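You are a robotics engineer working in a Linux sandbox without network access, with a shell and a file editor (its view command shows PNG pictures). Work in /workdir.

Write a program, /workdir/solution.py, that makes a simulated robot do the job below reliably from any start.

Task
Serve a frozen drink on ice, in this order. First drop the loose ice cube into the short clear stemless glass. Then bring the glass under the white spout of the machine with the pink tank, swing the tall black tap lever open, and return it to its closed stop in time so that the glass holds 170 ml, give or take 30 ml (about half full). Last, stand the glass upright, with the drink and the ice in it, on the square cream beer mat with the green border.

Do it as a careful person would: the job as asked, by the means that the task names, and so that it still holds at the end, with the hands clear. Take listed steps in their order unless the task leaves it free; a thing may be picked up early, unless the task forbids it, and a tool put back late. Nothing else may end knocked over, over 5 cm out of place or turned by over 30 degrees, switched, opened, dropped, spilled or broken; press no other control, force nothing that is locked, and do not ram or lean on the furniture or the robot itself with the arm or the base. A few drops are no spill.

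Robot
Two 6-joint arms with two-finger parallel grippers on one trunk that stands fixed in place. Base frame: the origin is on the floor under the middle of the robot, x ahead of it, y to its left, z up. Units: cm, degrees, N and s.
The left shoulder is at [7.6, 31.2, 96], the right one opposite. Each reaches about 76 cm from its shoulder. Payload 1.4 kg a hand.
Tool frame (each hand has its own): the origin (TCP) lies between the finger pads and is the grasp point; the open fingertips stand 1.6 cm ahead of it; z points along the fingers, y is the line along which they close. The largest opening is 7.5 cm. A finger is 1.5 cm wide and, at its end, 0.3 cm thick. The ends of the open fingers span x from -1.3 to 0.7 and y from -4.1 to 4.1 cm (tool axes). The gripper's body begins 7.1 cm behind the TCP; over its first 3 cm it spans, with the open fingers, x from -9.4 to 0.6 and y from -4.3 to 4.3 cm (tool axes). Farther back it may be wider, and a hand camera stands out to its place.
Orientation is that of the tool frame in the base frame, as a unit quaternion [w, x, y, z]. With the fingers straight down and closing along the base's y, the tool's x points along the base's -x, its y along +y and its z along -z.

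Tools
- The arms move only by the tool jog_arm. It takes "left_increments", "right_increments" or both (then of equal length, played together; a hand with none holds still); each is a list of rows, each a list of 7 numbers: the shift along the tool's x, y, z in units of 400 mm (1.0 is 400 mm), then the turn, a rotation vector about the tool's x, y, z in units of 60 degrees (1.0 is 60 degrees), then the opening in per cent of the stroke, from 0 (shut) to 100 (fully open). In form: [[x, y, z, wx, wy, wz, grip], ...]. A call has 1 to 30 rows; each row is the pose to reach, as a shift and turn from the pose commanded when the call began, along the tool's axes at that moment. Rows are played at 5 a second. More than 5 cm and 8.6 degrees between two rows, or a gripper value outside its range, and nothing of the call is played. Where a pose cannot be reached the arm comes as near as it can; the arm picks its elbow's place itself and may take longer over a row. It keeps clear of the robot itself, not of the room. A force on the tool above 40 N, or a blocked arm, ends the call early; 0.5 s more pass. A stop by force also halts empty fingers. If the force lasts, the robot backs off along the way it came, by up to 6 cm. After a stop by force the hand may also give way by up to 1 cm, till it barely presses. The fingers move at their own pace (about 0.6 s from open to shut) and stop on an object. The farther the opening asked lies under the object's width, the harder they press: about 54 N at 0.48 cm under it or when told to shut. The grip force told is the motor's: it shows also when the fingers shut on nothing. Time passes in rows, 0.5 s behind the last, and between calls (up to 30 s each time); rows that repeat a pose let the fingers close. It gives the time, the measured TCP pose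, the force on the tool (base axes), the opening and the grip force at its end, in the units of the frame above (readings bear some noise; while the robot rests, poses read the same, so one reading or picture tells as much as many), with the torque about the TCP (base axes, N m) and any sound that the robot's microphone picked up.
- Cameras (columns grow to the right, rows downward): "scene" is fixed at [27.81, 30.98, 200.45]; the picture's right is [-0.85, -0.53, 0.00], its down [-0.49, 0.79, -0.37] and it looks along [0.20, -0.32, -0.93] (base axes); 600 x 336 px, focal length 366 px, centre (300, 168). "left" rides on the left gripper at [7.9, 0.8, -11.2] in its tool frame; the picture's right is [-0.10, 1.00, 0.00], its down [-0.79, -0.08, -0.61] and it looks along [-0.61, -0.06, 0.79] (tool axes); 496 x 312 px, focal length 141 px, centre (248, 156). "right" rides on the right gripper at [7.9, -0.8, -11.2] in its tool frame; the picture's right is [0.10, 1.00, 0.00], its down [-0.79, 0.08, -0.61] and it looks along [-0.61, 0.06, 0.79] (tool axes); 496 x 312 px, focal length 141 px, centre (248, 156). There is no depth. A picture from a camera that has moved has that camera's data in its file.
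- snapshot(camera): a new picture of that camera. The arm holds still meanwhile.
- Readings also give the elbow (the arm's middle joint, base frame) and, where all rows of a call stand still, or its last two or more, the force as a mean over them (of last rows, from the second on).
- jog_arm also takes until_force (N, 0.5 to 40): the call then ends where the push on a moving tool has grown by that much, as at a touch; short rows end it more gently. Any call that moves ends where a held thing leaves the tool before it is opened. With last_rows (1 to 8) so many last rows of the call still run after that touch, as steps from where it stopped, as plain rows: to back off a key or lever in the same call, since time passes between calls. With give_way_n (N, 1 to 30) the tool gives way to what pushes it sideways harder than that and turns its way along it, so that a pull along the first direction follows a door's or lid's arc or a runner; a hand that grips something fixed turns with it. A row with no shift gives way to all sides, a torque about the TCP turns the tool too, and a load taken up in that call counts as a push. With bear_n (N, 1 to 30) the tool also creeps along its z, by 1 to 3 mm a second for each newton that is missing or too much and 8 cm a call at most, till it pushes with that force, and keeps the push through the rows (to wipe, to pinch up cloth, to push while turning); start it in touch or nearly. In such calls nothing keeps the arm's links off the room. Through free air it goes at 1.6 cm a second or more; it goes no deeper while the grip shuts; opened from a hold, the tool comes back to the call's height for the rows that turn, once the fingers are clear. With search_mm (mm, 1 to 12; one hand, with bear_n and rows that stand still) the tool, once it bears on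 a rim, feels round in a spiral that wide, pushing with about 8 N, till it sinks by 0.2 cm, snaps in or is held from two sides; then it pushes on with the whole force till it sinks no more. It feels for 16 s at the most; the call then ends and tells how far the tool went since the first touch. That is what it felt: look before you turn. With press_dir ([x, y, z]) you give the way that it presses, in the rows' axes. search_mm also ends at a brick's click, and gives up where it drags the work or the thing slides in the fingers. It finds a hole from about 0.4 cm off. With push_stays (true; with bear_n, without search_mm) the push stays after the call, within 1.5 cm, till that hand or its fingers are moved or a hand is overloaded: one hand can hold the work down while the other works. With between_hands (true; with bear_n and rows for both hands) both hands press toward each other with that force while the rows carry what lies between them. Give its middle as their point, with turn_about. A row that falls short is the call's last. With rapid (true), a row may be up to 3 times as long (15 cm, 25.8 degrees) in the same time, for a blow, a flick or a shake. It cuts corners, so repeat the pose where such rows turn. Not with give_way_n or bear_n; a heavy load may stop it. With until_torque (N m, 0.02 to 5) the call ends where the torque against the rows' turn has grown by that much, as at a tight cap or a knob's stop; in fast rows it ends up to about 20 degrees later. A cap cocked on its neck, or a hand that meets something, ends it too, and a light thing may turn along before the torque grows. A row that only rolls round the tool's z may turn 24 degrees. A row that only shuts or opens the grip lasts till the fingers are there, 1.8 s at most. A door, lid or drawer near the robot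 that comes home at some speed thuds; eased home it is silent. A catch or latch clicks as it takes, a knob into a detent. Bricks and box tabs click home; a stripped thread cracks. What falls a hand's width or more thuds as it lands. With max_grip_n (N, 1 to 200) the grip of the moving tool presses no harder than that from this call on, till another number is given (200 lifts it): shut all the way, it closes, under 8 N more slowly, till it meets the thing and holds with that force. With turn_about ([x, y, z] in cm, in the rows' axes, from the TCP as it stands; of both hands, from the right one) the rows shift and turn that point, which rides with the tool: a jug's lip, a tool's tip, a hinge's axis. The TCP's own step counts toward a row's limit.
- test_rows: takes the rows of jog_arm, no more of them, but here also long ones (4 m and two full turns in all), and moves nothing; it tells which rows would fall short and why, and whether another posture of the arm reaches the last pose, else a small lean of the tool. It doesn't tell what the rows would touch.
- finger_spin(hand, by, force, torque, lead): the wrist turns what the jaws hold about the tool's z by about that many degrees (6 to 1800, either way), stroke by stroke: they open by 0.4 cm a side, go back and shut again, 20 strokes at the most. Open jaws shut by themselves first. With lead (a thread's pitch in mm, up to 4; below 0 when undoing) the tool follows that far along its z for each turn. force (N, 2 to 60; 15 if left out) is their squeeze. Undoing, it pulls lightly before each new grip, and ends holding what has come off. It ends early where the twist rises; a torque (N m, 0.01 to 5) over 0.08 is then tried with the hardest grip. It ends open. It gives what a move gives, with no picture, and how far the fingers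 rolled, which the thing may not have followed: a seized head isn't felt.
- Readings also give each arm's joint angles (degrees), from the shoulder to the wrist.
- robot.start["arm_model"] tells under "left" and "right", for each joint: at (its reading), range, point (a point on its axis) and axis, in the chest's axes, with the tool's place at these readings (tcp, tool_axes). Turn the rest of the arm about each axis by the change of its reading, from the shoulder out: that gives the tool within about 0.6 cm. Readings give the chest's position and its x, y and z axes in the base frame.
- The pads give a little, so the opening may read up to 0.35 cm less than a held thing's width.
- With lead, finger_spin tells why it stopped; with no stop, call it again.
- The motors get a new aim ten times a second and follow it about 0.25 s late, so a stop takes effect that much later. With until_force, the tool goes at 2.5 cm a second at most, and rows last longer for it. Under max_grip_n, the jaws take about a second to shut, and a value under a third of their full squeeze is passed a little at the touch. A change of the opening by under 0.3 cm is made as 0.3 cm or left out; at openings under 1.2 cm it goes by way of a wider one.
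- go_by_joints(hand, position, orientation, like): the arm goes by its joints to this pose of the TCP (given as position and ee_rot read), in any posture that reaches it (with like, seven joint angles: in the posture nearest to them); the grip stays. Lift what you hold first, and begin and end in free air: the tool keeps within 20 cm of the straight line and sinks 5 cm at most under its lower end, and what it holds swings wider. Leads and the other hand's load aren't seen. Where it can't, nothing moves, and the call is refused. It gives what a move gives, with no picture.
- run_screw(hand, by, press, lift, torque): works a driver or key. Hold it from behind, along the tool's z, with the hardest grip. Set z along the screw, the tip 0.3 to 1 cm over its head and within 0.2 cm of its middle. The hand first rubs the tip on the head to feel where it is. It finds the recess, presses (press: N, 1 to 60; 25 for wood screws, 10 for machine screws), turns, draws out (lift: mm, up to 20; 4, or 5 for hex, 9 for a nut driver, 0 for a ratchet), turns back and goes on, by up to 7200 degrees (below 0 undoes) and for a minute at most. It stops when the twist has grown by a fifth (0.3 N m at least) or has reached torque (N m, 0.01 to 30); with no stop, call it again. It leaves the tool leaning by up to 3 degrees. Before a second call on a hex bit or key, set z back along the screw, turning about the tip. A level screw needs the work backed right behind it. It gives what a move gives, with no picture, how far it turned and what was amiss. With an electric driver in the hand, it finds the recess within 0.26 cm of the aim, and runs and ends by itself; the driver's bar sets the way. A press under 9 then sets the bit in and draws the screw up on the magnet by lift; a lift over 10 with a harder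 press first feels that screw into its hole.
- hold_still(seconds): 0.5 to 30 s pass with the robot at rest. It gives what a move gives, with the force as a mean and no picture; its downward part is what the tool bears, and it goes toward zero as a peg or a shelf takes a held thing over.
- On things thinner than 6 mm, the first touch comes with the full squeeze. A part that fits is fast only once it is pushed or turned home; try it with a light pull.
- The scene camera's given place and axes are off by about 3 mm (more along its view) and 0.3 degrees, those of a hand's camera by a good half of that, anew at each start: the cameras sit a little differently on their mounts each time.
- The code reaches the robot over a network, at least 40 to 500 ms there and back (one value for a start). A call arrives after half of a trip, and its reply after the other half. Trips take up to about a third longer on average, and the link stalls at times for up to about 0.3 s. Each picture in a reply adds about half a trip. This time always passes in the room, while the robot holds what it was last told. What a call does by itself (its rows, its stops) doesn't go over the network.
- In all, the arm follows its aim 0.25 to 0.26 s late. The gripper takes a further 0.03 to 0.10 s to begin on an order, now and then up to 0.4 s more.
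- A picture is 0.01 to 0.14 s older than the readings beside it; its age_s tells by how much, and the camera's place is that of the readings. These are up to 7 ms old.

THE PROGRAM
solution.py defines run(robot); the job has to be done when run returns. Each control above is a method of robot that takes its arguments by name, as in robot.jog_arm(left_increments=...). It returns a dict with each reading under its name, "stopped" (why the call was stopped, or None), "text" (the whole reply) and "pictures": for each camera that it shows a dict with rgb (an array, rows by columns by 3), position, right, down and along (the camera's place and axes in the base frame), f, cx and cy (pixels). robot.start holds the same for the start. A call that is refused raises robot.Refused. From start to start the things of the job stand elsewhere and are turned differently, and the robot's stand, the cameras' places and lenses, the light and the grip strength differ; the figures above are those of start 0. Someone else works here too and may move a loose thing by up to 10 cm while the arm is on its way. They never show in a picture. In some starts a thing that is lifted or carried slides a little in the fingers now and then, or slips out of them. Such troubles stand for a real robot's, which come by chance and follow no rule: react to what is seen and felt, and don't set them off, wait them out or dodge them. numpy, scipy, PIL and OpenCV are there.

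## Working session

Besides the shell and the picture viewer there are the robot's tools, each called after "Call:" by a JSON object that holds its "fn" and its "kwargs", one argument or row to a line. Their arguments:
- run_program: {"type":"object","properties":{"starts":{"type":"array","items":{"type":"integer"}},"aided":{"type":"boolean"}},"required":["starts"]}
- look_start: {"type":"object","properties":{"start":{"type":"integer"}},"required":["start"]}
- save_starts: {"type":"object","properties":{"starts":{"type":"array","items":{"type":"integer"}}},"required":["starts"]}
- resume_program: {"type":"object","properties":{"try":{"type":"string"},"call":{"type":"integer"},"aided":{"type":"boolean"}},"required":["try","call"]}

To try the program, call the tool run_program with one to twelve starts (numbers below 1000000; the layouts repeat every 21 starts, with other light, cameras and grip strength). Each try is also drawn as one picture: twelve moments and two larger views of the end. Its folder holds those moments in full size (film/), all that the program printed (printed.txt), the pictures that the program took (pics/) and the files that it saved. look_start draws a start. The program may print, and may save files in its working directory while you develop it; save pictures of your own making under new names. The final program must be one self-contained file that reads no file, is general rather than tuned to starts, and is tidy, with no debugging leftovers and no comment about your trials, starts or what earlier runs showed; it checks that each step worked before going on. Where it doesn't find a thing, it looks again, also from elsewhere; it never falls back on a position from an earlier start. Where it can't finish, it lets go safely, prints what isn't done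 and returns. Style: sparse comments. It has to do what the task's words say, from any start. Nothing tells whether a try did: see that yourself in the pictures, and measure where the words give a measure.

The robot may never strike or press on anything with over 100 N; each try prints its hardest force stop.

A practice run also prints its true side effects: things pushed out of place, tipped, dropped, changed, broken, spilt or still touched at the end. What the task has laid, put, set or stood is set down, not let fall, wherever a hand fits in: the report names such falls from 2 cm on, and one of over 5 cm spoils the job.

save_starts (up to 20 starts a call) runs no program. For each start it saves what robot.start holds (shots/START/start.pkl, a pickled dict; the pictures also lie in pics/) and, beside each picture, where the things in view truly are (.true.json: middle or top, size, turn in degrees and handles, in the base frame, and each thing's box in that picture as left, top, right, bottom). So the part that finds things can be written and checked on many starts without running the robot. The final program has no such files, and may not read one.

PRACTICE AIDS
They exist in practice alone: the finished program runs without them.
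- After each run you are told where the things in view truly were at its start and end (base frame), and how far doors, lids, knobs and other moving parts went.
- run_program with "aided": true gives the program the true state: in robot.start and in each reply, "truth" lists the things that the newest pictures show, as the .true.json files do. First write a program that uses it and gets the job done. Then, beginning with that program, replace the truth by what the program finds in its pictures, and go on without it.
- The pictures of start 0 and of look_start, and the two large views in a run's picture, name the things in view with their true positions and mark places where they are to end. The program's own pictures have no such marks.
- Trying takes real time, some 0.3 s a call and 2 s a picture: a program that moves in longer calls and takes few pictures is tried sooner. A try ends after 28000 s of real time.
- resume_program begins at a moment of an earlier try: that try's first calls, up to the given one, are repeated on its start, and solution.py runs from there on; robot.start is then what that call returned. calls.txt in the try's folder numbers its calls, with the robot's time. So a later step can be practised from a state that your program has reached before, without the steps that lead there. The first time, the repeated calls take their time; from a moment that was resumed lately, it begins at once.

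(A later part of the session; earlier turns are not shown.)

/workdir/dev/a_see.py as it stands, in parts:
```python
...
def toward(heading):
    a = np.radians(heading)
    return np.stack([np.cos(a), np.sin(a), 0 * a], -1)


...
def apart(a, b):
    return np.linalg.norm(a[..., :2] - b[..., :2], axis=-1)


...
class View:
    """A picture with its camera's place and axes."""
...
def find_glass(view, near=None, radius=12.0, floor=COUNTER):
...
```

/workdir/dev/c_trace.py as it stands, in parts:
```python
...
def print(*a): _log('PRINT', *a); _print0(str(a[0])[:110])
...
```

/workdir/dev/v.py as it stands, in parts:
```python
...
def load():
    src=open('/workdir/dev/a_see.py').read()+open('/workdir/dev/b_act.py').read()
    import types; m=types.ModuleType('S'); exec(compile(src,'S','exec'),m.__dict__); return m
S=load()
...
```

```bash
cd /workdir && sed -n 1,520p dev/b_act.py
```

```text
# The arms

OPEN = 7.5
ROWS = 30
HAND = np.array([  # balls about the half-open fingers, the body and the camera: tool x, y, z and radius
    *[[x, side * y, z, r] for side in (-1, 1) for x, y, z, r in (
        (-0.3, 2.4, 0.6, 1.0), (-1.0, 2.6, -2.5, 1.5), *[(x, 4.1, -5.6, 1.1) for x in (-0.4, -2, -4, -6, -8.6)])],
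    [-4.4, 0, -10, 6.0], [8.5, 0.8, -12, 2.8], [3, 0, -13, 3.0]])
TWISTS = grid(*[span(8, 1)] * 3)


class Setback(Exception):
    """A step went wrong, and may be tried again."""


def drawn_back(place, heading, x):
    """The place, drawn back against the heading till it lies no farther out than x."""
    ahead = toward(heading)
    return place[:3] - ahead * max(place[0] - x, 0) / max(ahead[0], 0.5)


class Arm:
    """Takes and gives true poses: the motors' readings are set right by what the hand's camera sees."""

    def __init__(self, robot, side):
        self.robot, self.side = robot, side
        self.inward = -1 if side == 'left' else 1
        self.foot = np.array([6.0, -30.0 * self.inward, 0.0])
        self.reading = robot.start
        self.sent = self.read()
        self.twist = np.eye(3)
        self.votes = np.zeros(len(TWISTS))
        self.rise, self.rise_weight = 0.0, 0.0
        self.trim, self.sag = np.zeros(6), 0.0
        self.opening = OPEN
        self.holding = None
        self.parked = self.astray = False

    def read(self):
        w, *xyz = self.reading[self.side + '_ee_rot']
        return np.array(self.reading[self.side + '_position'], float), Rotation.from_quat([*xyz, w]).as_matrix()

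    def pose(self):
        position, axes = self.read()
        return position + UP * self.rise, axes @ self.twist

    def for_motors(self, position, axes):
        out = toward(self.bearing(position))
        return (position + self.trim[:3] + self.sag * (UP + 0.33 * out) - UP * self.rise,
                turn(self.trim[3:] + 1.6 * self.sag * np.cross(out, UP)) @ axes @ self.twist.T)

    def width(self):
        return self.reading[self.side + '_grip_width']

    def bearing(self, place):
        return heading_of(place[:3] - self.foot)

    def reaches(self, position, axes, stretch=50.6):
        """Whether the pose leaves the elbow bent, for a straight arm shakes, and the wrist within its range."""
        axes = axes @ self.twist.T
        wrist = position - UP * (96 + self.rise) - self.foot - 16.65 * axes[:, 2] - 4.4 * axes[:, 0]
        out = toward(heading_of(wrist))
        pointing = unit(np.array([axes[:, 2] @ out, axes[2, 2]]))
        r, z = np.array([wrist @ out - 2, wrist[2]]) - 7.4 * pointing
        if not 13 < np.hypot(r, z) < stretch:
            return False
        bend = np.arccos((r * r + z * z - 26.4 ** 2 - 25.22 ** 2) / (2 * 26.4 * 25.22))
        forearm = np.arctan2(r, z) - np.arctan2(25.22 * np.sin(bend), 26.4 + 25.22 * np.cos(bend)) + bend
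        return abs(np.degrees(np.arctan2(*pointing) - forearm) - 13.76) < 84

    def post(self, inward, distance, height, pitch):
        heading = self.inward * inward
        return self.foot + toward(heading) * distance + UP * height, facing(heading, pitch)

    def play(self, poses, **options):
        origin, axes = self.sent
        rows = [[*(p - origin) @ axes / 40, *degrees_of(axes.T @ r) / 60, self.opening / OPEN * 100] for p, r in poses]
        self.reading = self.robot.jog_arm(**{self.side + '_increments': np.array(rows).tolist()}, **options)
        self.sent, self.parked = poses[-1], False
        if self.reading['stopped'] or 'out of reach' in self.reading['text']:
            self.sent, self.trim, self.astray = self.read(), np.zeros(6), True
            raise Setback(f"the {self.side} arm {self.reading['stopped'] or 'fell short'}")

    def way(self, origin, pose, pace):
        (start, axes), (end, end_axes) = origin, self.for_motors(*pose)
        swing = degrees_of(axes.T @ end_axes)
        count = min(int(1.5 * max(np.linalg.norm(end - start), np.linalg.norm(swing) / 2) / pace) + 2, ROWS)
        t = np.arange(1, count + 1) / count
        return [(start + (end - start) * u, axes @ turn(swing * u)) for u in t * t * (3 - 2 * t)]

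    def glide(self, pose, pace=3.0):
        self.play(self.way(self.sent, pose, pace))

    def travel(self, pose):
        if pose is None:
            raise Setback(f'the {self.side} arm cannot reach')
        self.trim = np.zeros(6)
        self.glide(pose)

    def come_to(self, pose):
        """Lines up over the counter's edge first, so that the hand goes in lengthwise."""
        if pose is not None:
            position, axes = pose
            if position[0] > EDGE + 4 and abs((self.pose()[0] - position) @ axes[:, 1]) > 6:
                self.travel((drawn_back(position, heading_of(axes[:, 2]), EDGE + 4), axes))
        self.travel(pose)

    def ease(self, poses, pace):
        """Makes up for friction: the hand stays low on its way up or inward, high on its way down."""
        rows = [self.sent]
        for (start, _), (end, axes) in zip([self.pose(), *poses], poses):
            climb, inward = end[2] - start[2], apart(start, self.foot) - apart(end, self.foot)
            steep = abs(climb) > 0.25 * apart(start, end)
            self.trim[2] = np.clip(climb, -0.5, 0.9) if steep else np.clip(2 * inward, 0, 0.6)
            rows += self.way(rows[-1], (end, axes), pace)
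        for first in range(1, len(rows), ROWS):
            self.play(rows[first:first + ROWS])

    def reach(self, pose, tolerance=0.25, pace=2.0):
        self.ease([pose], pace)
        self.settle(pose, tolerance)

    def settle(self, pose, tolerance):
        limit = np.repeat([2.0, 4.0], 3)
        for _ in range(4):
            position, axes = self.pose()
            miss = np.r_[pose[0] - position, degrees_of(pose[1] @ axes.T)]
            if np.linalg.norm(miss[:3] * [1, 1, 0.7]) < tolerance and np.linalg.norm(miss[3:]) < 2.5:
                break
            self.trim = np.clip(self.trim + 0.9 * miss, -limit, limit)
            self.glide(pose, 1.0)

    def grip(self, opening, force=40):
        self.opening = opening
        self.play([self.sent] * 4, max_grip_n=force)
        return self.width()

    def release(self):
        """The motor leaves out a small change of the opening; a firm squeeze makes it a larger one."""
        for force in (25, 50, 50):
            self.grip(OPEN)
            if self.reading[self.side + '_grasp_force'] < 4:
                self.holding = None
                return
            self.grip(0, force)
        raise Setback('the fingers do not open')

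    def rest(self):
        for _ in range(5):
            before = self.read()[0]
            self.reading = self.robot.hold_still(seconds=0.5)
            if np.linalg.norm(self.read()[0] - before) < 0.12:
                break

    def unfold(self):
        inward = self.inward * self.bearing(self.read()[0])
        self.travel(self.post(inward, 27, 104, 72))
        self.travel(self.post(inward / 2, 28, 107, 66))
        self.park()

    def withdraw(self):
        position, axes = self.pose()
        heading = heading_of(axes[:, 2])
        if position[0] > EDGE - 3 and position[2] < COUNTER + 10:
            position[2] = COUNTER + 12
            while position[0] > EDGE and not self.reaches(position, axes):
                position -= toward(heading)
            self.travel((position, axes))
        if position[0] > EDGE + 4:
            position[2] = max(position[2], COUNTER + 14)
            self.travel((drawn_back(position, heading, EDGE), axes))

    def park(self):
        if self.parked:
            return
        self.withdraw()
        self.travel(self.post(-6, 31, 111, 50))
        if self.astray:  # a stop has left the motors' aim unknown
            position, (*xyz, w) = self.sent[0].tolist(), Rotation.from_matrix(self.sent[1]).as_quat().tolist()
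            self.reading = self.robot.go_by_joints(hand=self.side, position=position, orientation=[w, *xyz])
        self.parked, self.astray = True, False

    def look(self, calibrate=True):
        if calibrate:
            self.rest()
        view = View(self.robot.snapshot(camera=self.side)['pictures'][self.side])
        position, axes = self.read()
        if calibrate:
            normals, lengths = view.line_planes()
            self.square_up(normals @ axes, lengths, axes)
        error = axes @ self.twist @ axes.T
        view.eye = position + error @ (view.eye - position) + UP * self.rise
        view.axes = view.axes @ error.T
        return view

    def square_up(self, normals, lengths, axes):
        """Finds the hand's true tilt: most lines in the room run along the base's axes."""
        first = not self.votes.any()
        off = np.abs(np.einsum('qij,nj->qni', axes @ turn(TWISTS), normals)).min(2)
        self.votes += np.exp(-0.5 * (off / 0.014) ** 2) @ lengths
        best = TWISTS[self.votes.argmax()]
        known = not first and np.linalg.norm(best - degrees_of(self.twist)) < 2.5
        prior = self.twist if known else turn(best)
        twist, firmness = prior, 2000 if known else 50
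        for blurry in (0.02, 0.015, 0.01, 0.01, 0.007, 0.007, 0.007):
            seen = normals @ twist.T
            along = axes[np.abs(seen @ axes.T).argmin(1)]
            miss, slope = (seen * along).sum(1), np.cross(seen, along)
            weight = lengths * np.minimum(lengths, 60) / (1 + (miss / blurry) ** 2) ** 2
            pull = slope.T @ (weight * miss) + firmness * np.radians(degrees_of(twist @ prior.T))
            step = np.linalg.solve(slope.T @ (slope * weight[:, None]) + firmness * np.eye(3), pull)
            twist = turn(-np.degrees(step)) @ twist
        self.twist = twist

    def level_by(self, view, seen, height, weight):
        """Sets the arm's height right by a thing whose height is known, and gives the thing's place after that."""
        self.rise_weight = min(self.rise_weight, 2.0) + weight
        shift = (height - seen[2]) * weight / self.rise_weight
        self.rise += shift
        view.eye = view.eye + UP * shift
        return np.r_[seen[:2], seen[2] + shift, seen[3:]]


# The job

GRIP_HEIGHT = 7.6
GRIP_WIDTH = 7.05
TAPER = 0.38  # the width that the glass loses there for each cm of height
GLASS_SQUEEZE = 18  # a harder one shoots the tapered glass out, should it slip
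CARRY_GAP = 1.5
BRINK = 4.0  # nearer to the tray than this, the glass has to be over its top
RAMP = 2.0
CARRY_PITCH = {'left': 25, 'right': 21}
SHUT, WIDE = -6, 35
POSTS = [(20, 39, 115, 45), (10, 33, 113, 50), (2, 42, 113, 48), (32, 44, 113, 42)]


def surest(found, least, lead=1.0):
    """The best candidate's pose, if it is good enough and well ahead of those elsewhere."""
    if not found or found[0][0] < least:
        return None
    score, pose = found[0]
    return None if any(apart(p, pose) > 3 and s * lead > score for s, p in found[1:]) else pose


def swung(grip, angle):
    """The hand's pose once it has pulled the lever over by this angle."""
    swing, handle = turn([0, -angle, 0]), HANDLE - PIVOT
    return grip[0] - handle + swing @ handle, swing @ grip[1]


def shows_ice(view, glass, least, within=1.5):
    """Whether the cube is seen at the bottom of the glass."""
    sight = unit(glass + 1.7 * UP - view.eye)
    return any(score > least and np.linalg.norm(np.cross(ice[:3] - view.eye, sight)) < within
               for score, ice in find_ice(view, glass, within, glass[2] + 0.5))


class Job:
    def __init__(self, robot):
        self.robot = robot
        self.left, self.right = Arm(robot, 'left'), Arm(robot, 'right')
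        self.machine = self.glass = self.mat = self.bottle = None
        self.level, self.iced = 0.0, False
        self.cube = self.ice_way = self.hang = self.pitch = self.first_width = self.lever = None
        self.setbacks = 0

    def other(self, arm):
        return self.right if arm is self.left else self.left

    def use(self, arm):
        self.other(arm).park()
        return arm

    # Places and ways

    def tray_gap(self, place):
        """The distance from the drip tray's edge; below 0 on the tray."""
        beyond = abs(place[..., :2] - self.machine[:2]) - TRAY_HALF
        return np.linalg.norm(np.maximum(beyond, 0), axis=-1) + np.minimum(beyond.max(-1), 0)

    def floor(self, place):
        return COUNTER + TRAY * (self.tray_gap(place) < 0)

    def astride(self, place):
        """Whether a glass there is too near the tray's edge to be stood down."""
        return -1.5 < self.tray_gap(place) < BRINK

    def standing(self, place):
        return np.r_[place[:2], self.floor(place)]

    def leeway(self, place, heading, half_width):
        """The gap between the tall things and the lane that a hand needs on its way to the place."""
        things = KEEP_OFF + [*self.machine[:2], 0, 0]
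        if self.bottle is not None:
            things = np.vstack([things, [*self.bottle[:2], BOTTLE_RADIUS(0), 4]])
        offset = things[:, :2] - place[:2]
        ahead = offset @ toward(heading)[:2] - things[:, 3]
        aside = abs(offset @ toward(heading + 90)[:2]) - half_width
        return (np.where(ahead > 0, np.hypot(ahead, np.maximum(aside, 0)), aside) - things[:, 2]).min()

    def aim(self, arm, place):
        straight = arm.bearing(place)
        swerves = span(25 if self.tray_gap(place) > 0 else 0, 2.5)
        return straight + max(swerves, key=lambda s: min(self.leeway(place, straight + s, 6.3), 2) - 0.04 * abs(s))

    def pointing_at(self, arm, place, back, up, steepest, flattest, stretch=50.6):
        """A pose short of the place and over it, as steep as the arm can; None if it can't."""
        heading = self.aim(arm, place)
        position = place[:3] - back * toward(heading) + UP * up
        poses = ((position, facing(heading, pitch)) for pitch in range(steepest, flattest - 1, -1))
        return next((pose for pose in poses if arm.reaches(*pose, stretch)), None)

    # Looking round

    def locate(self, name, find, first, post=0):
        """Looks over the counter from one place after another till the thing shows."""
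        posts = np.roll(POSTS, -post - self.setbacks // 2, 0)
        for arm in (first, self.other(first)):
            self.use(arm).withdraw()
            for post in posts:
                arm.travel(arm.post(*post))
                place = find(arm.look())
                if place is not None:
                    return place
        arm.park()
        place = find(View(self.robot.snapshot(camera='scene')['pictures']['scene']))
        if place is None:
            raise Setback(f'the {name} is not to be seen')
        return place

    def see_glass(self, view, near=None, radius=12.0):
        floor = COUNTER if near is None else self.floor(near)
        if self.level > 2.5:
            return surest(find_drink(view, near, radius, floor), 0.55)
        found = find_glass(view, near, radius, floor)
        glass = surest(found, 0.33, 1.2)
        if glass is None and self.iced:  # against clutter the glass is faint, but the cube in it shows
            return next((place for score, place in found if score > 0.15 and shows_ice(view, place, 0.6)), None)
        return glass

    def locate_glass(self):
        def find(view):
            place = self.see_glass(view)
            if place is None and self.setbacks:
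                place = self.see_glass(view, self.machine, 6)
            return None if place is None else view.at_height(place + 4 * UP, self.floor(place) + 4) - 4 * UP
        self.glass = self.locate('glass', find, self.right)

    def locate_ice(self):
        def find(view):
            ice = surest(find_ice(view), 0.7 if self.setbacks % 2 else 0.8)
            return None if ice is None else view.at_height(ice, COUNTER + ICE / 2)
        return self.locate('ice cube', find, self.left, 1)

    def see_mat(self, view):
        mat = surest(find_mat(view), 0.5 if self.setbacks else 0.65)
        return None if mat is None else view.at_height(mat, COUNTER + 0.15)[:3]

    def sight_machine(self, near):
        view = self.right.look()
        machine = surest(find_machine(view, near), 0.5)
        if machine is not None:
            self.machine = self.right.level_by(view, machine, COUNTER, 1.0 if near is None else 3.0)
        return machine is not None

    def face_machine(self):
        self.use(self.right).travel((self.machine + [-17, 0, 30], facing(0, 20)))
        if not self.sight_machine(self.machine):
            raise Setback('the lever is not to be seen')

    def survey(self):
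        for arm in (self.left, self.right):
            if not arm.votes.any():
                arm.unfold()
                view = arm.look()
                if arm is self.left:
                    self.bottle = surest(find_bottle(view), 0.55)
        for post in ((5, 34, 118, 20), (15, 30, 118, 24), (-8, 32, 118, 24)):
            self.use(self.right).travel(self.right.post(*post))
            if self.sight_machine(None):
                break
        else:
            raise Setback('the machine is not to be seen')
        self.face_machine()
        arm = self.use(self.left)
        arm.travel(arm.post(*POSTS[0]))
        view = arm.look()
        mat = surest(find_mat(view), 0.68)
        if mat is not None:
            arm.level_by(view, mat, COUNTER + 0.15, 1.0)

    # The glass

    def sight_glass(self, arm):
        """Looks at the glass from a little way off."""
        if self.glass is None:
            self.locate_glass()
        self.use(arm)
        for _ in range(3):
            expected = self.standing(self.glass)
            stance = (12, 16, 28, 24) if self.tray_gap(expected) < 3 else (10, 18, 40, 20)
            arm.come_to(self.pointing_at(arm, expected, *stance))
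            view = arm.look()
            self.glass = self.see_glass(view, expected)
            if self.glass is None:
                raise Setback('the glass is not where it was')
            if apart(self.glass, expected) < 3:
                self.glass = arm.level_by(view, self.glass, self.floor(self.glass), 1.0)
                return view
        raise Setback('the glass keeps moving')

    def hover_pose(self, arm, glass):
        if arm.holding == 'ice':
            return self.pointing_at(arm, glass, 1.5, 13.4, 38, 24)
        steep = self.pointing_at(arm, glass, 1.5, 12.3, 37, 26) if self.tray_gap(glass) >= 3 else None
        return steep or self.pointing_at(arm, glass, 4, 10.8, 22, 18)

    def hover(self, arm):
        """Comes over the glass, and makes sure that it is still there."""
        for _ in range(4):
            pose = self.hover_pose(arm, self.glass)
            arm.come_to(pose)
            view = arm.look()
            if self.level > 2.5:
                score, seen = fit_drink(view, self.glass, self.level, 0.45)
                there = score > 0.55
            else:
                score, seen = view.refine(line_field(view), glass_outline, self.glass,
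                                          [[(0.8, 0.1), (0.5, 0.05), (0.5, 0.05)]], 4)
                there = score > 0.1
            if there and apart(seen, self.glass) < 0.9:
                self.glass = 0.3 * self.glass + 0.7 * seen
                return
            arm.travel((pose[0] + 3 * UP - 5 * toward(heading_of(pose[1][:, 2])), pose[1]))
            self.sight_glass(arm)
        raise Setback('the glass keeps moving')

    def can_carry(self, arm, place, stretch=49.5):
        pitch = CARRY_PITCH[arm.side]
        return bool(self.pointing_at(arm, self.standing(place), 0, GRIP_HEIGHT + 2, pitch, pitch, stretch))

    def take_glass(self, arm):
        """Takes the glass that the hand has just sighted."""
        self.hover(arm)
        pose = self.pointing_at(arm, self.glass, 0, GRIP_HEIGHT + 2.2, CARRY_PITCH[arm.side], 17)
        if pose is None:
            raise Setback('the glass is out of reach')
        arm.reach(pose, 0.4, 1.5)
        arm.reach((self.glass + UP * GRIP_HEIGHT, pose[1]), 0.22, 1.5)
        if 0.25 < abs(arm.grip(0, GLASS_SQUEEZE) - GRIP_WIDTH) < 0.75:  # too near the rim or the belly
            better = arm.pose()[0] + UP * (arm.width() - GRIP_WIDTH) / TAPER
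            arm.release()
            arm.reach((better, pose[1]), 0.22, 1.5)
            arm.grip(0, GLASS_SQUEEZE)
        self.first_width = arm.width()
        if not 6.5 < self.first_width < 7.4:
            raise Setback('the fingers missed the glass')
        self.glass = self.standing(self.glass)
        self.hang, self.pitch = arm.pose()[0][2] - self.glass[2], -np.degrees(np.arcsin(pose[1][2, 2]))
        arm.holding, arm.sag = 'glass', 1.15 + volume(self.level) / 75

    def hold_pose(self, arm, place, height):
        """The pose that has the glass's foot at this height. A slide in the fingers shows in their opening."""
        slide = max(self.first_width - arm.width() - 0.04, 0) / TAPER
        position = np.r_[place[:2], height + self.hang + slide]
        return position, facing(self.aim(arm, position), self.pitch)

    def carry_pose(self, arm, place):
        step_up = TRAY * np.clip((BRINK + RAMP - self.tray_gap(place)) / RAMP, 0, 1)
        return self.hold_pose(arm, place, COUNTER + CARRY_GAP + step_up)

    def stride(self, arm, places, pace):
        poses = [self.carry_pose(arm, place) for place in places]
        arm.trim = np.zeros(6)
        arm.ease(poses, pace)
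        if not self.astride(places[-1]):
            self.glass = self.standing(places[-1])
            if arm.width() < min(self.first_width - 0.1, 6.75):
                raise Setback('the glass slips')
        return (poses[-1][0] - arm.pose()[0])[2]

    def convey(self, arm, end):
        """One leg: low and in short, slow steps, but over the tray's edge in one go, as a fall there tips the glass."""
        line = np.linspace(self.glass, end, int(apart(self.glass, end) * 10) + 2)
        by_edge = (self.tray_gap(line) > -RAMP) & (self.tray_gap(line) < BRINK + RAMP)
        marks = np.unique([0, *np.flatnonzero(np.diff(by_edge)), len(line) - 1])
        for first, last in zip(marks, marks[1:]):
            stretch = line[first:last + 1]
            if by_edge[last]:
                corners = np.flatnonzero(np.diff(self.tray_gap(stretch) < BRINK))
                self.stride(arm, stretch[[*corners, -1]], 2.0)
            elif len(stretch) > 3:
                for place in np.linspace(*stretch[[0, -1]], len(stretch) // 45 + 2)[1:]:
                    droop = self.stride(arm, [place], 0.6)
                    arm.sag += np.clip(0.5 * droop, -0.3, 0.5)
        self.glass = self.standing(end)

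    def carry(self, arm, place):
        """Keeps the tall fingers in front of the spout and the machine."""
        lane = self.machine[0] - 4
        stops = [drawn_back(end, self.aim(arm, end), lane if end[1] < self.machine[1] + 25 else np.inf)
                 for end in (self.glass, place)]
        beside = self.machine[1] + TRAY_HALF[1] + BRINK + RAMP + 0.1
        if (stops[0][1] > beside) != (stops[1][1] > beside) and self.floor(self.glass) != self.floor(place):
            stops.insert(1, np.array([lane, beside, 0]))
        arm.trim = np.zeros(6)
        arm.reach(self.carry_pose(arm, self.glass), 0.5, 1.0)
        for end in stops:
            if min(apart(end, self.glass), apart(end, place)) > 1:
                self.convey(arm, end)
        self.convey(arm, place)
        arm.settle(self.carry_pose(arm, place), 0.4)

    def set_down(self, arm):
        pose = self.hold_pose(arm, self.glass, self.glass[2] - 0.6)
        arm.trim[2] = 0
        arm.glide(pose, 0.6)
```

```bash
cd /workdir && sed -n 520,900p dev/b_act.py
```

```text
        arm.glide(pose, 0.6)
        arm.trim, arm.sag = np.zeros(6), 0.0
        arm.glide(pose, 0.6)
        position, axes = arm.pose()
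        arm.release()
        arm.glide((position + 3.2 * UP - 0.5 * axes[:, 2], axes), 1.5)
        arm.glide((position + 4.5 * UP - 6 * toward(heading_of(axes[:, 2])), axes))

    def free_spot(self, avoid):
        """A bare place that both arms reach."""
        arm = self.use(self.left)
        arm.withdraw()
        arm.travel(arm.post(*POSTS[0]))
        view = arm.look()
        edges = np.linalg.norm(step_field(np.log(view.rgb[..., 1] + 20), 0.1)[0], axis=2)
        places = grid(self.machine[0] - SET_BACK + np.arange(6.5, 16), np.arange(-12, 14), [COUNTER])
        clutter = view.sample(edges, places[:, None] + grid(span(4, 0.5), span(4, 0.5), [0])).max(1)
        cost = np.maximum(apart(places, self.left.foot), apart(places, self.right.foot)) + 15 * clutter
        cost += 5 * np.maximum(7 - self.tray_gap(places), 0) + 3 * np.maximum(13 - apart(places, avoid), 0)
        return places[cost.argmin()]

    def move_aside(self, arm, avoid):
        spot = self.free_spot(avoid)
        self.sight_glass(arm)
        self.take_glass(arm)
        self.carry(arm, spot)
        self.set_down(arm)

    # The ice

    def ice_poses(self, ice):
        """The poses to look, to aim and to grip: square to the cube and clear of the glass. None if there are none."""
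        arm, best = self.left, (-np.inf, None)
        for swerve, pitch in grid(span(50, 5), np.arange(34, 61, 2)):
            heading = arm.bearing(ice) + swerve
            axes = facing(heading, pitch)
            grip = ice[:3] + 0.9 * UP - toward(heading) * (0.55 if pitch > 38 else 1.1)
            places = grip + 11 * UP - 9 * toward(heading), grip - 4 * axes[:, 2] + UP, grip
            if not all(arm.reaches(place, axes, 50.7) for place in places):
                continue
            balls = np.array([*places, (places[0] + places[1]) / 2])[:, None] + HAND[:, :3] @ axes.T
            gaps = np.hypot(np.maximum(apart(balls, self.glass) - 3.8, 0),
                            np.maximum(balls[..., 2] - COUNTER - GLASS_HEIGHT, 0)) - HAND[:, 3]
            gap = min(gaps.min(), self.leeway(ice, heading, 5.1), 2)
            askew = abs((heading - ice[3] + 45) % 90 - 45)
            merit = 25 * gap - max(askew - 8, 0) - 0.4 * abs(swerve) - 0.7 * abs(pitch - 54)
            if gap > 0.3 and merit > best[0]:
                best = merit, [(place, axes) for place in places]
        return best[1]

    def sight_ice(self, near, weight):
        view = self.left.look()
        ice = surest(find_ice(view, near), 0.76 if self.setbacks > 1 else 0.82)
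        if ice is None:
            raise Setback('the ice cube is not where it was')
        if apart(ice, near) < 3:
            ice = self.left.level_by(view, ice, COUNTER + ICE / 2, weight)
        return view.at_height(ice, COUNTER + ICE / 2)

    def take_ice(self, ice):
        arm = self.use(self.left)
        arm.opening = 5.0
        for _ in range(5):
            planned, poses = ice, self.ice_poses(ice)
            if poses is None:
                raise Setback('there is no way to the ice cube')
            far, near, grip = poses
            arm.come_to(far)
            ice = self.sight_ice(ice, 0.7)
            if apart(ice, planned) > 2:
                continue
            before = ice
            arm.reach((near[0] + ice[:3] - planned[:3], near[1]), 0.4)
            ice = self.sight_ice(ice, 1.5)
            if apart(ice, before) < 1:
                break
            arm.travel(far)
        else:
            raise Setback('the ice cube keeps moving')
        arm.reach((grip[0] + ice[:3] - planned[:3], grip[1]), 0.3, 1.2)
        position, axes = arm.pose()
        if not 1.9 < arm.grip(0, 20) < 3.6:
            raise Setback('the fingers missed the ice cube')
        arm.holding, self.ice_way = 'ice', (far, (position, axes))
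        self.cube = (ice[:3] - position) @ axes * [1, 0, 1]
        arm.glide((position - 2 * axes[:, 2] + 2 * UP, axes), 1.5)
        lifted = drawn_back(ice, heading_of(axes[:, 2]), max(ice[0] - 4, EDGE + 4))
        arm.travel(self.pointing_at(arm, lifted, 0, 12.5, 45, 15) or far)
        if arm.width() < 1.9:
            raise Setback('the ice cube slipped out')

    def check_ice(self):
        view = self.sight_glass(self.left)
        self.iced = shows_ice(view, self.glass, 0.68)
        return self.iced

    def drop_pose(self, glass):
        return self.pointing_at(self.left, glass, 0.5, GLASS_HEIGHT + 3, 45, 24)

    def add_ice(self):
        arm, ice = self.left, None
        if self.glass is None:
            self.locate_glass()
        if not arm.holding:
            if self.cube is not None and self.drop_pose(self.glass) and self.check_ice():
                return
            ice = self.locate_ice()
        if not self.drop_pose(self.glass + toward(arm.bearing(self.glass))) or not (arm.holding or self.ice_poses(ice)):
            self.move_aside(self.right, self.machine if arm.holding else ice)
        self.sight_glass(arm)
        if not arm.holding:
            self.take_ice(ice)
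        self.hover(arm)
        pose = self.drop_pose(self.glass)
        if pose is None:
            raise Setback('the glass is out of reach')
        axes = pose[1]
        arm.reach((self.glass + UP * (GLASS_HEIGHT + 1.5) - axes @ self.cube, axes), 0.3, 1.2)
        arm.holding = None
        arm.grip(4.2)
        arm.glide((arm.pose()[0] + 2 * UP - 2 * axes[:, 2], axes))
        arm.opening = OPEN
        if not self.check_ice():
            raise Setback('the ice cube is not in the glass')

    # The tap

    def bring_to_spout(self):
        arm = self.right
        for _ in range(3):
            self.sight_glass(arm)
            if apart(self.glass, self.machine) < 1.5:
                return
            self.take_glass(arm)
            self.carry(arm, self.machine - [0.4, 0, 0])
            self.set_down(arm)
        raise Setback('the glass is not under the spout')

    def lever_grip(self):
        """The grip with the fingers as level as the arm's reach over the whole swing allows."""
        for tilt in range(0, 26, 2):
            pose = self.machine + HANDLE, facing(0, -tilt)
            if all(self.right.reaches(*swung(pose, angle), 49.3) for angle in (SHUT, WIDE)):
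                return pose
        raise Setback('the lever is out of reach')

    def take_lever(self):
        arm = self.use(self.right)
        arm.travel((self.machine + [-18, 0, 24], facing(0, 24)))
        self.face_machine()
        position, axes = self.lever_grip()
        arm.travel((position - 6 * axes[:, 2], axes))
        arm.reach((position, axes), 0.3, 1.5)
        if not 2.5 < arm.grip(0, 20) < 3.5:
            raise Setback('the fingers missed the lever')
        arm.holding, self.lever = 'lever', arm.sent

    def swing(self, angle, wait=0, stay=0):
        """Turns the held lever to this angle, with so many rows of rest before and after."""
        now = -degrees_of(self.right.sent[1] @ self.lever[1].T)[1]
        angles = [now] * wait + [*np.linspace(now, angle, int(abs(angle - now) / 7.5) + 2)[1:]] + [angle] * stay
        self.right.play([swung(self.lever, a) for a in angles])

    def leave_lever(self):
        arm = self.right
        arm.release()
        arm.glide((self.machine + HANDLE - [11, 0, 2], self.lever[1]))

    def gauge(self):
        """The amount in the glass, as the left hand sees it."""
        view, level = self.left.look(calibrate=False), max(self.level, 3)
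        glass = self.glass
        for reach in (1.2, 0.3):
            score, glass = fit_drink(view, glass, level, reach)
            level = drink_level(view, glass)
        if score < 0.5:
            return 0.0
        self.glass, self.level = glass, level
        return volume(level)

    def gauge_at_rest(self):
        """The amount, once the drink has stopped sloshing."""
        amounts = []
        while len(amounts) < 3 or (np.ptp(amounts[-3:]) > 6 and len(amounts) < 12):
            self.robot.hold_still(seconds=1.5)
            amounts.append(self.gauge())
        return np.median(amounts[-3:])

    def pour(self, amount):
        """Opens wide, throttles, watches the level, and shuts when its rise says that it is time."""
        angle, wait = 9, 0
        times, amounts = [], []
        try:
            if amount < 40:
                self.swing(WIDE, stay=2)
            self.swing(angle)
            begun = self.right.reading['clock']
            while True:
                times.append(self.robot.hold_still(seconds=0.5)['clock'])
                amounts.append(self.gauge())
                if amounts[-1] < 15 or times[-1] > begun + 60:
                    raise Setback('no drink runs into the glass')
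                if len(times) < 2:
                    if amounts[0] > SERVING - 15:
                        break
                    continue
                rate, period = theilslopes(amounts, times)[0], times[-1] - times[-2]
                if rate < 2 and times[-1] - times[0] > 5 and angle < 20:
                    angle, times, amounts = angle + 2, [], []
                    self.swing(angle)
                    continue
                rate = np.average([rate, 6], weights=[len(times) * np.var(times), 3])
                amount = np.median((amounts + rate * (times[-1] - np.array(times)))[-5:])
                remains = (SERVING - amount) / max(rate, 1) - 0.6 * period - 0.25
                if remains < period:
                    wait = int(np.clip(remains * 5, 0, 20))
                    break
        finally:
            self.swing(SHUT, wait, 3)

    def fill(self):
        if self.setbacks:
            self.bring_to_spout()
        self.take_lever()
        watcher, place = self.left, self.standing(self.glass)
        back = max(17, apart(place, watcher.foot) - 65)
        watcher.travel(self.pointing_at(watcher, place, back + 14, 14, 35, 20))
        watcher.come_to(self.pointing_at(watcher, place, back, 10, 28, 20))
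        view = watcher.look()
        amount = self.gauge()
        if not (amount or self.setbacks or shows_ice(view, place, 0.6, 2.5)):
            raise Setback('the glass is no longer under the spout')
        for _ in range(3):
            if amount > SERVING - 15:
                break
            self.pour(amount)
            amount = self.gauge_at_rest()
        self.leave_lever()
        later = self.gauge_at_rest()
        if later > amount + 10:
            raise Setback('the tap still runs')
        if later < SERVING - 25:
            raise Setback('the glass is not full enough')

    # The mat

    def sight_mat(self, arm):
        """The hand that is to carry the glass looks for itself, so that its own errors cancel."""
        self.use(arm).come_to(self.pointing_at(arm, self.mat, 13, 20, 45, 20))
        self.mat = self.see_mat(arm.look())
        if self.mat is None:
            raise Setback('the mat is not where it was')
        arm.withdraw()

    def serve(self):
        if self.glass is None:
            self.locate_glass()
        self.mat = self.locate('mat', self.see_mat, self.left)
        able = [arm for arm in (self.right, self.left) if self.can_carry(arm, self.glass)] or [self.right]
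        arm = min(able, key=lambda arm: apart(self.mat, arm.foot))
        if not self.can_carry(arm, self.mat, 49):
            self.move_aside(arm, self.mat)
            arm = min((self.right, self.left), key=lambda arm: apart(self.mat, arm.foot))
        self.sight_mat(arm)
        if not self.can_carry(arm, self.mat, 50.6):
            raise Setback('the mat is out of reach')
        self.sight_glass(arm)
        if apart(self.glass, self.mat) > 1.5:
            self.take_glass(arm)
            self.carry(arm, self.mat - 0.4 * toward(arm.bearing(self.mat)))
            self.set_down(arm)
        view = self.sight_glass(arm)
        score, mat = fit_mat(view, self.glass)
        if score < 0.4 or apart(view.at_height(mat, COUNTER + 0.15), self.glass) > 2.0:
            raise Setback('the glass is not on the mat')

    def make_safe(self):
        """Shuts the tap, stands the glass down clear of the tray's edge and draws the hands back."""
        for arm in (self.right, self.left):
            if arm.holding == 'lever':
                with suppress(Setback):
                    arm.reach(swung(self.lever_grip(), SHUT), 0.8)
                self.leave_lever()
            elif arm.holding == 'glass' and arm.width() > 5.5:
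                last_stop, self.glass = self.glass, self.standing(arm.pose()[0])
                if self.astride(self.glass):
                    self.convey(arm, last_stop)
                self.set_down(arm)
            elif not (arm.holding == 'ice' and arm.width() > 1.9) and arm.opening < OPEN:
                if arm.holding == 'glass':
                    self.glass = self.standing(arm.pose()[0])
                arm.sag = 0.0
                arm.release()
        for arm in sorted((self.left, self.right), key=lambda arm: arm.pose()[0][2]):
            arm.park()

    def let_go(self):
        self.make_safe()
        arm = self.left
        if arm.holding == 'ice':
            far, grip = self.ice_way
            arm.come_to(far)
            arm.reach(grip, 0.5, 1.2)
            arm.holding = None
            arm.grip(5.0)
            arm.travel(far)
            arm.park()

    def attempt(self, step):
        self.setbacks = 0
        while self.setbacks < 8:
            try:
                if self.setbacks:
                    self.make_safe()
                step()
                return True
            except (Setback, self.robot.Refused) as trouble:
                print(f'Setback: {trouble}')
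                self.setbacks += 1
        return False


def run(robot):
    job = Job(robot)
    steps = [('find the machine', job.survey), ('drop the ice cube into the glass', job.add_ice),
             ('bring the glass under the spout', job.bring_to_spout), ('fill the glass', job.fill),
             ('stand the glass on the mat', job.serve)]
    while steps and job.attempt(steps[0][1]):
        steps.pop(0)
    job.attempt(job.let_go)
    amount = volume(job.level)
    if steps:
        print('Not done: ' + ', '.join(name for name, _ in steps))
    elif abs(amount - SERVING) > 30:
        print(f'Not done as asked: the glass holds about {amount:.0f} ml.')
    else:
        print(f'Served about {amount:.0f} ml on ice.')
```

```bash
cd /workdir && cat dev/t6.py; cat dev/sum.py; ls dev; ls | head -30; ls runs 2>/dev/null | tail -5
```

```text
from off import *
import pickle
np.set_printoptions(precision=2,suppress=True,linewidth=200)
rows=pickle.load(open('/workdir/out/sg.pkl','rb')); E=[]
def mean(found,lead):
    s=np.array([f[0] for f in found]); p=np.array([f[1] for f in found])
    w=np.maximum(s*lead-s[0],0); m=w@p/w.sum()
    return m if S.apart(p[w>0],m).max()<2.2 else np.full(3,np.nan)
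for run,r in rows:
    v=S.View(r['pic']); g=np.array(r['T']['glass'][0])-[0,0,4.6]
    f=S.find_glass(v,g+[.3,-.2,0],12.0,round(g[2]))
    a=S.surest(f,0.0,1.2); a=np.full(3,np.nan) if a is None else a
    m=mean(f,1.2); sight=S.unit(g+4*S.UP-v.eye)
    E.append([f[0][0],(a-g)@sight,(m-g)@sight,np.linalg.norm(a-m)])
    if not E[-1][3]<0.35 or f[0][0]<.33: print(run,r['n'],r['side'],np.array(E[-1]),np.array([x[0] for x in f]))
E=np.array(E); print(np.nanstd(E[:,1:3],0),np.nanpercentile(abs(E[:,1:3]),[50,90,99],axis=0),np.isnan(E).sum(0))
import sys,re,glob
for r in sorted(sum([glob.glob(f'/workdir/runs/{a}*') for a in sys.argv[1:]],[])):
    try: L=open(r+'/trace.txt').read().split('\n')
    except: continue
    n=0; out=[]; g=[]; tilt=0; last={}
    for l in L:
        m=re.match(r' *#(\d+)',l)
        if m: n=int(m.group(1))
        if 'PRINT' in l or 'STOPPED' in l or 'SOUND' in l: out.append(f'  #{n} '+l.strip()[:110])
        m=re.search(r'gauge .*\] (\d+) ml .*true (-?\d+)',l)
        if m: g.append(f'{m.group(1)}/{m.group(2)}')
        m=re.search(r'TRUE (\w+) \[(.*?)\] (\S+)',l)
        if m:
            k=m.group(1); p=[float(x) for x in m.group(2).split(',')]
            if k=='glass' and m.group(3)!='None': tilt=max(tilt,float(m.group(3)))
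            last[k]=p
        if 'take_lever' in l and 'glass' in last and 'tap' in last and 'grip' in l: out.append('  under spout off %.1f %.1f'%(last['glass'][0]-62,last['glass'][1]-last['tap'][1]))
    print(r.split('/')[-1],'tilt max',tilt,'gauge',' '.join(g[1:2]+['..']+g[-4:]), 'mat off %.1f %.1f'%(last['glass'][0]-last['mat'][0],last['glass'][1]-last['mat'][1]) if 'mat' in last else '')
    print('\n'.join(out))
__pycache__
a_see.bak
a_see.py
b_act.bak
b_act.bak2
b_act.py
bot.py
c_trace.py
collect.py
crop.py
cv.sh
data.py
drop.py
ev.py
final_1.py
fitd.py
fitprof.py
gaps.py
gl.py
gv.py
lev.py
lib.py
lib2.py
lib3.py
manh.py
mk.sh
mt.py
off.py
ov.py
pics.py
pnp.py
probe.py
see.py
sheet.py
si.py
slip.py
slip2.py
st.py
sum.py
t.py
t2.py
t3.py
t4.py
t5.py
t6.py
tab.py
tr.sh
tray.py
util.py
v.py
wid.py
dev
out
pics
runs
shots
solution.py
start0
052_start161
052_start162
052_start163
052_start164
052_start165
```

```bash
cd /workdir/dev && cat off.py && cat > t7.py <<'EOF'
from off import *
import pickle
np.set_printoptions(precision=2,suppress=True,linewidth=200)
rows=pickle.load(open('/workdir/out/sg.pkl','rb')); T=[];F=[];G=[]
rng=np.random.default_rng(0)
for run,r in rows:
    v=S.View(r['pic']); g=np.array(r['T']['glass'][0])-[0,0,4.6]
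    f=S.find_glass(v,g+[.3,-.2,0],12.0,round(g[2]))
    T.append(max([s for s,p in f if S.apart(p,g)<1.5] or [0]))
    F.append(max([s for s,p in f if S.apart(p,g)>5] or [0]))
    for k in range(2):
        q=g+S.toward(rng.uniform(0,360))*13
        f=S.find_glass(v,q,3.0,90)
        G.append(f[0][0])
print('true',np.percentile(T,[0,1,2,5,10,50]))
print('false',np.percentile(F,[50,90,95,99,100]))
print('false near a given place',np.percentile(G,[50,90,95,99,100]))
EOF
time python3 t7.py; cat ../runs/052_start163/printed.txt; grep -n "snapshot" ../runs/052_start163/calls.txt | head -40
```

```text
import json,glob,sys
from v import *
def load_pic(run,n,side):
    f=f'/workdir/runs/{run}/pics/{n:03d}_{side}'
    d=json.load(open(f+'.json')); d['rgb']=cv2.imread(f+'.png')[...,::-1]; return d
class R: start={'left_ee_rot':[0,0,1,0],'right_ee_rot':[0,0,1,0],'left_position':[30,30,90],'right_position':[30,-30,90]}
def fixed(run,side,upto,pics):
    arm=S.Arm(R,side)
    for f in sorted(glob.glob(f'/workdir/runs/{run}/pics/*_{side}.png')):
        n=int(f.split('/')[-1][:3])
        if 0<n<=upto:
            v=S.View(load_pic(run,n,side)); ax=v.axes.T.copy(); nn,l=v.line_planes(); arm.square_up(nn@ax,l,ax)
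    for n in pics:
        v=S.View(load_pic(run,n,side)); ax=v.axes.T; e=ax@arm.twist@ax.T
        tcp=v.eye+13.6*(0.8*v.axes[2]+0.0*v.axes[1]); v.eye=tcp+e@(v.eye-tcp); v.axes=v.axes@e.T
        yield n,v
if __name__=='__main__':
  for run,upto,pics,g in (('023_start106',196,[201,203,205,207,209,212,214,216,218,220,222,224,227,231,233,236,240,259,260,263,265],[61.6,-34,93.]),('023_start109',119,[125,127,129,131,133,137],[61.6,-19,93.])):
    glass=np.array(g); lev=0
    for n,v in fixed(run,'left',upto,pics):
        level=max(lev,3); gl=glass
        for reach in (1.2,0.3):
            sc,gl=S.fit_drink(v,gl,level,reach); level=S.drink_level(v,gl)
        if sc>=0.5: glass,lev=gl,level
        print(n,'%.2f'%sc,gl,'%.2f %.0f'%(level,S.volume(level)))
true [0.   0.22 0.24 0.26 0.3  0.64]
false [0.23 0.29 0.32 0.37 0.38]
false near a given place [0.15 0.22 0.24 0.3  0.36]
Setback: the glass is not where it was
Setback: the glass is not where it was
Setback: the glass is not where it was
Setback: the glass is not where it was
Setback: the glass is not where it was
Setback: the glass is not where it was
Served about 170 ml on ice.
5:5 7.9 s snapshot
10:10 16.4 s snapshot
13:13 20.9 s snapshot
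16:16 25.4 s snapshot
20:20 33.3 s snapshot
24:24 41.5 s snapshot
28:28 49.8 s snapshot
31:31 57.2 s snapshot
35:35 68.0 s snapshot
39:39 76.4 s snapshot
42:42 83.8 s snapshot
45:45 91.2 s snapshot
49:49 97.6 s snapshot
56:56 115.1 s snapshot
63:63 126.0 s snapshot
67:67 135.8 s snapshot
71:71 146.5 s snapshot
75:75 156.3 s snapshot
79:79 167.1 s snapshot
83:83 177.3 s snapshot
87:87 188.4 s snapshot
91:91 198.8 s snapshot
95:95 209.8 s snapshot
99:99 221.5 s snapshot
102:102 226.8 s snapshot
106:106 238.5 s snapshot
110:110 249.3 s snapshot
113:113 254.1 s snapshot
129:129 287.4 s snapshot
133:133 293.7 s snapshot
140:140 312.5 s snapshot
141:141 313.2 s snapshot
145:145 319.5 s snapshot
147:147 321.5 s snapshot
149:149 323.4 s snapshot
151:151 325.3 s snapshot
154:154 330.5 s snapshot
156:156 333.4 s snapshot
158:158 336.4 s snapshot
162:162 344.2 s snapshot
real	2m57.921s
user	2m41.951s
sys	0m5.475s
```

```bash
cd /workdir/dev && cat > t7.py <<'EOF'
from off import *
import pickle
from multiprocessing import Pool
np.set_printoptions(precision=2,suppress=True,linewidth=200)
rows=pickle.load(open('/workdir/out/sg.pkl','rb'))
def one(i):
    run,r=rows[i]
    v=S.View(r['pic']); g=np.array(r['T']['glass'][0])-[0,0,4.6]
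    f=S.find_glass(v,g+[.3,-.2,0],12.0,round(g[2]))
    t=max([s for s,p in f if S.apart(p,g)<1.5] or [0]); fa=max([s for s,p in f if S.apart(p,g)>5] or [0])
    ice=np.array(r['T']['ice'][0]) if 'ice' in r['T'] else None
    inside=None if ice is None else (bool(S.apart(ice,g)<3), round(ice[2]-g[2],1))
    return run,r['n'],r['side'],g,t,fa,inside
if __name__=='__main__':
    with Pool(4) as p: out=p.map(one,range(len(rows)))
    for o in out:
        if o[4]<0.4 or o[5]>0.31: print(*o[:4],'%.2f %.2f'%o[4:6],o[6])
EOF
nproc; time python3 t7.py
```

```text
2
034_start112 79 right [ 62.4 -23.7  93. ] 0.35 0.16 None
034_start113 76 right [ 62.1 -23.7  93. ] 0.29 0.19 None
034_start114 76 right [ 61.5 -18.6  93. ] 0.30 0.18 None
034_start115 56 right [52.8  7.8 90. ] 0.74 0.32 None
034_start115 78 right [ 61.5 -18.6  93. ] 0.24 0.17 None
034_start116 55 right [53.6 -5.7 90. ] 0.72 0.33 None
034_start117 81 right [ 62.2 -23.7  93. ] 0.34 0.20 None
034_start118 77 right [ 66.8 -23.9  93. ] 0.33 0.21 None
034_start119 93 right [ 62.  -28.7  93. ] 0.20 0.11 None
035_start120 82 right [ 66.9 -28.9  93. ] 0.32 0.15 None
035_start121 31 left [ 49.3 -16.4  90. ] 0.00 0.23 None
035_start121 42 left [ 49.3 -16.4  90. ] 0.34 0.24 None
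035_start121 63 left [ 49.7 -16.4  90. ] 0.36 0.24 None
035_start123 111 right [ 66.9 -29.2  93. ] 0.34 0.16 None
035_start124 80 right [ 61.5 -18.2  93. ] 0.33 0.16 None
038_start126 31 left [54.  -4.7 90. ] 0.61 0.31 None
038_start126 85 right [ 61.5 -23.4  93. ] 0.31 0.20 None
038_start127 39 right [ 69.3 -12.5  90. ] 0.65 0.33 None
038_start127 64 left [52.8 -6.7 90. ] 0.92 0.32 None
038_start127 85 left [52.8 -6.8 90. ] 0.90 0.38 None
038_start127 110 right [ 61.3 -33.3  93. ] 0.22 0.15 None
038_start128 31 left [49.6 -3.6 90. ] 0.72 0.35 None
038_start128 83 right [ 61.8 -28.8  93. ] 0.23 0.11 None
038_start129 37 left [49.6  3.8 90. ] 0.68 0.32 None
038_start129 57 left [49.6  3.8 90. ] 0.63 0.32 None
038_start129 80 right [ 61.4 -18.6  93. ] 0.29 0.21 None
038_start130 82 right [55.2 15.6 90. ] 0.72 0.36 None
038_start130 126 right [ 61.6 -18.6  93. ] 0.32 0.16 None
045_start130 57 right [55.2 15.4 90. ] 0.78 0.37 None
045_start130 86 right [ 61.6 -18.6  93. ] 0.33 0.17 None
045_start132 83 right [ 61.9 -28.6  93. ] 0.28 0.16 None
045_start134 80 right [ 61.7 -23.7  93. ] 0.25 0.18 None
045_start135 104 right [ 61.7 -18.3  93. ] 0.27 0.15 None
046_start136 83 right [ 61.6 -18.7  93. ] 0.26 0.18 None
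046_start137 79 right [ 61.7 -24.1  93. ] 0.33 0.18 None
046_start138 132 right [ 61.9 -23.8  93. ] 0.34 0.16 None
046_start140 83 right [ 62.1 -28.7  93. ] 0.26 0.12 None
046_start141 88 right [ 66.6 -28.9  93. ] 0.39 0.17 None
049_start122 84 right [ 61.3 -28.8  93. ] 0.40 0.24 None
049_start130 64 right [55.  15.5 90. ] 0.77 0.37 None
049_start130 94 right [ 61.5 -18.7  93. ] 0.31 0.15 None
049_start134 132 right [ 61.2 -23.7  93. ] 0.27 0.21 None
049_start135 83 right [ 61.7 -18.2  93. ] 0.28 0.18 None
049_start136 83 right [ 61.5 -18.6  93. ] 0.26 0.16 None
049_start140 79 right [ 62.  -28.7  93. ] 0.27 0.11 None
050_start130 56 right [55.1 15.5 90. ] 0.75 0.35 None
050_start130 73 right [55.7  9.6 90. ] 0.81 0.33 None
050_start130 105 right [ 58.3 -19.1  93. ] 0.28 0.18 None
050_start130 126 right [ 62.  -18.5  93. ] 0.31 0.15 None
050_start134 83 right [ 61.3 -23.7  93. ] 0.27 0.16 None
050_start135 99 right [ 61.6 -18.4  93. ] 0.26 0.14 None
050_start137 55 right [53.7 -5.8 90. ] 0.58 0.31 None
050_start137 116 right [ 62.1 -24.2  93. ] 0.31 0.15 None
050_start138 85 right [ 61.7 -23.9  93. ] 0.33 0.15 None
050_start140 79 right [ 62.  -28.7  93. ] 0.25 0.14 None
real	0m55.898s
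user	1m23.105s
sys	0m5.757s
```

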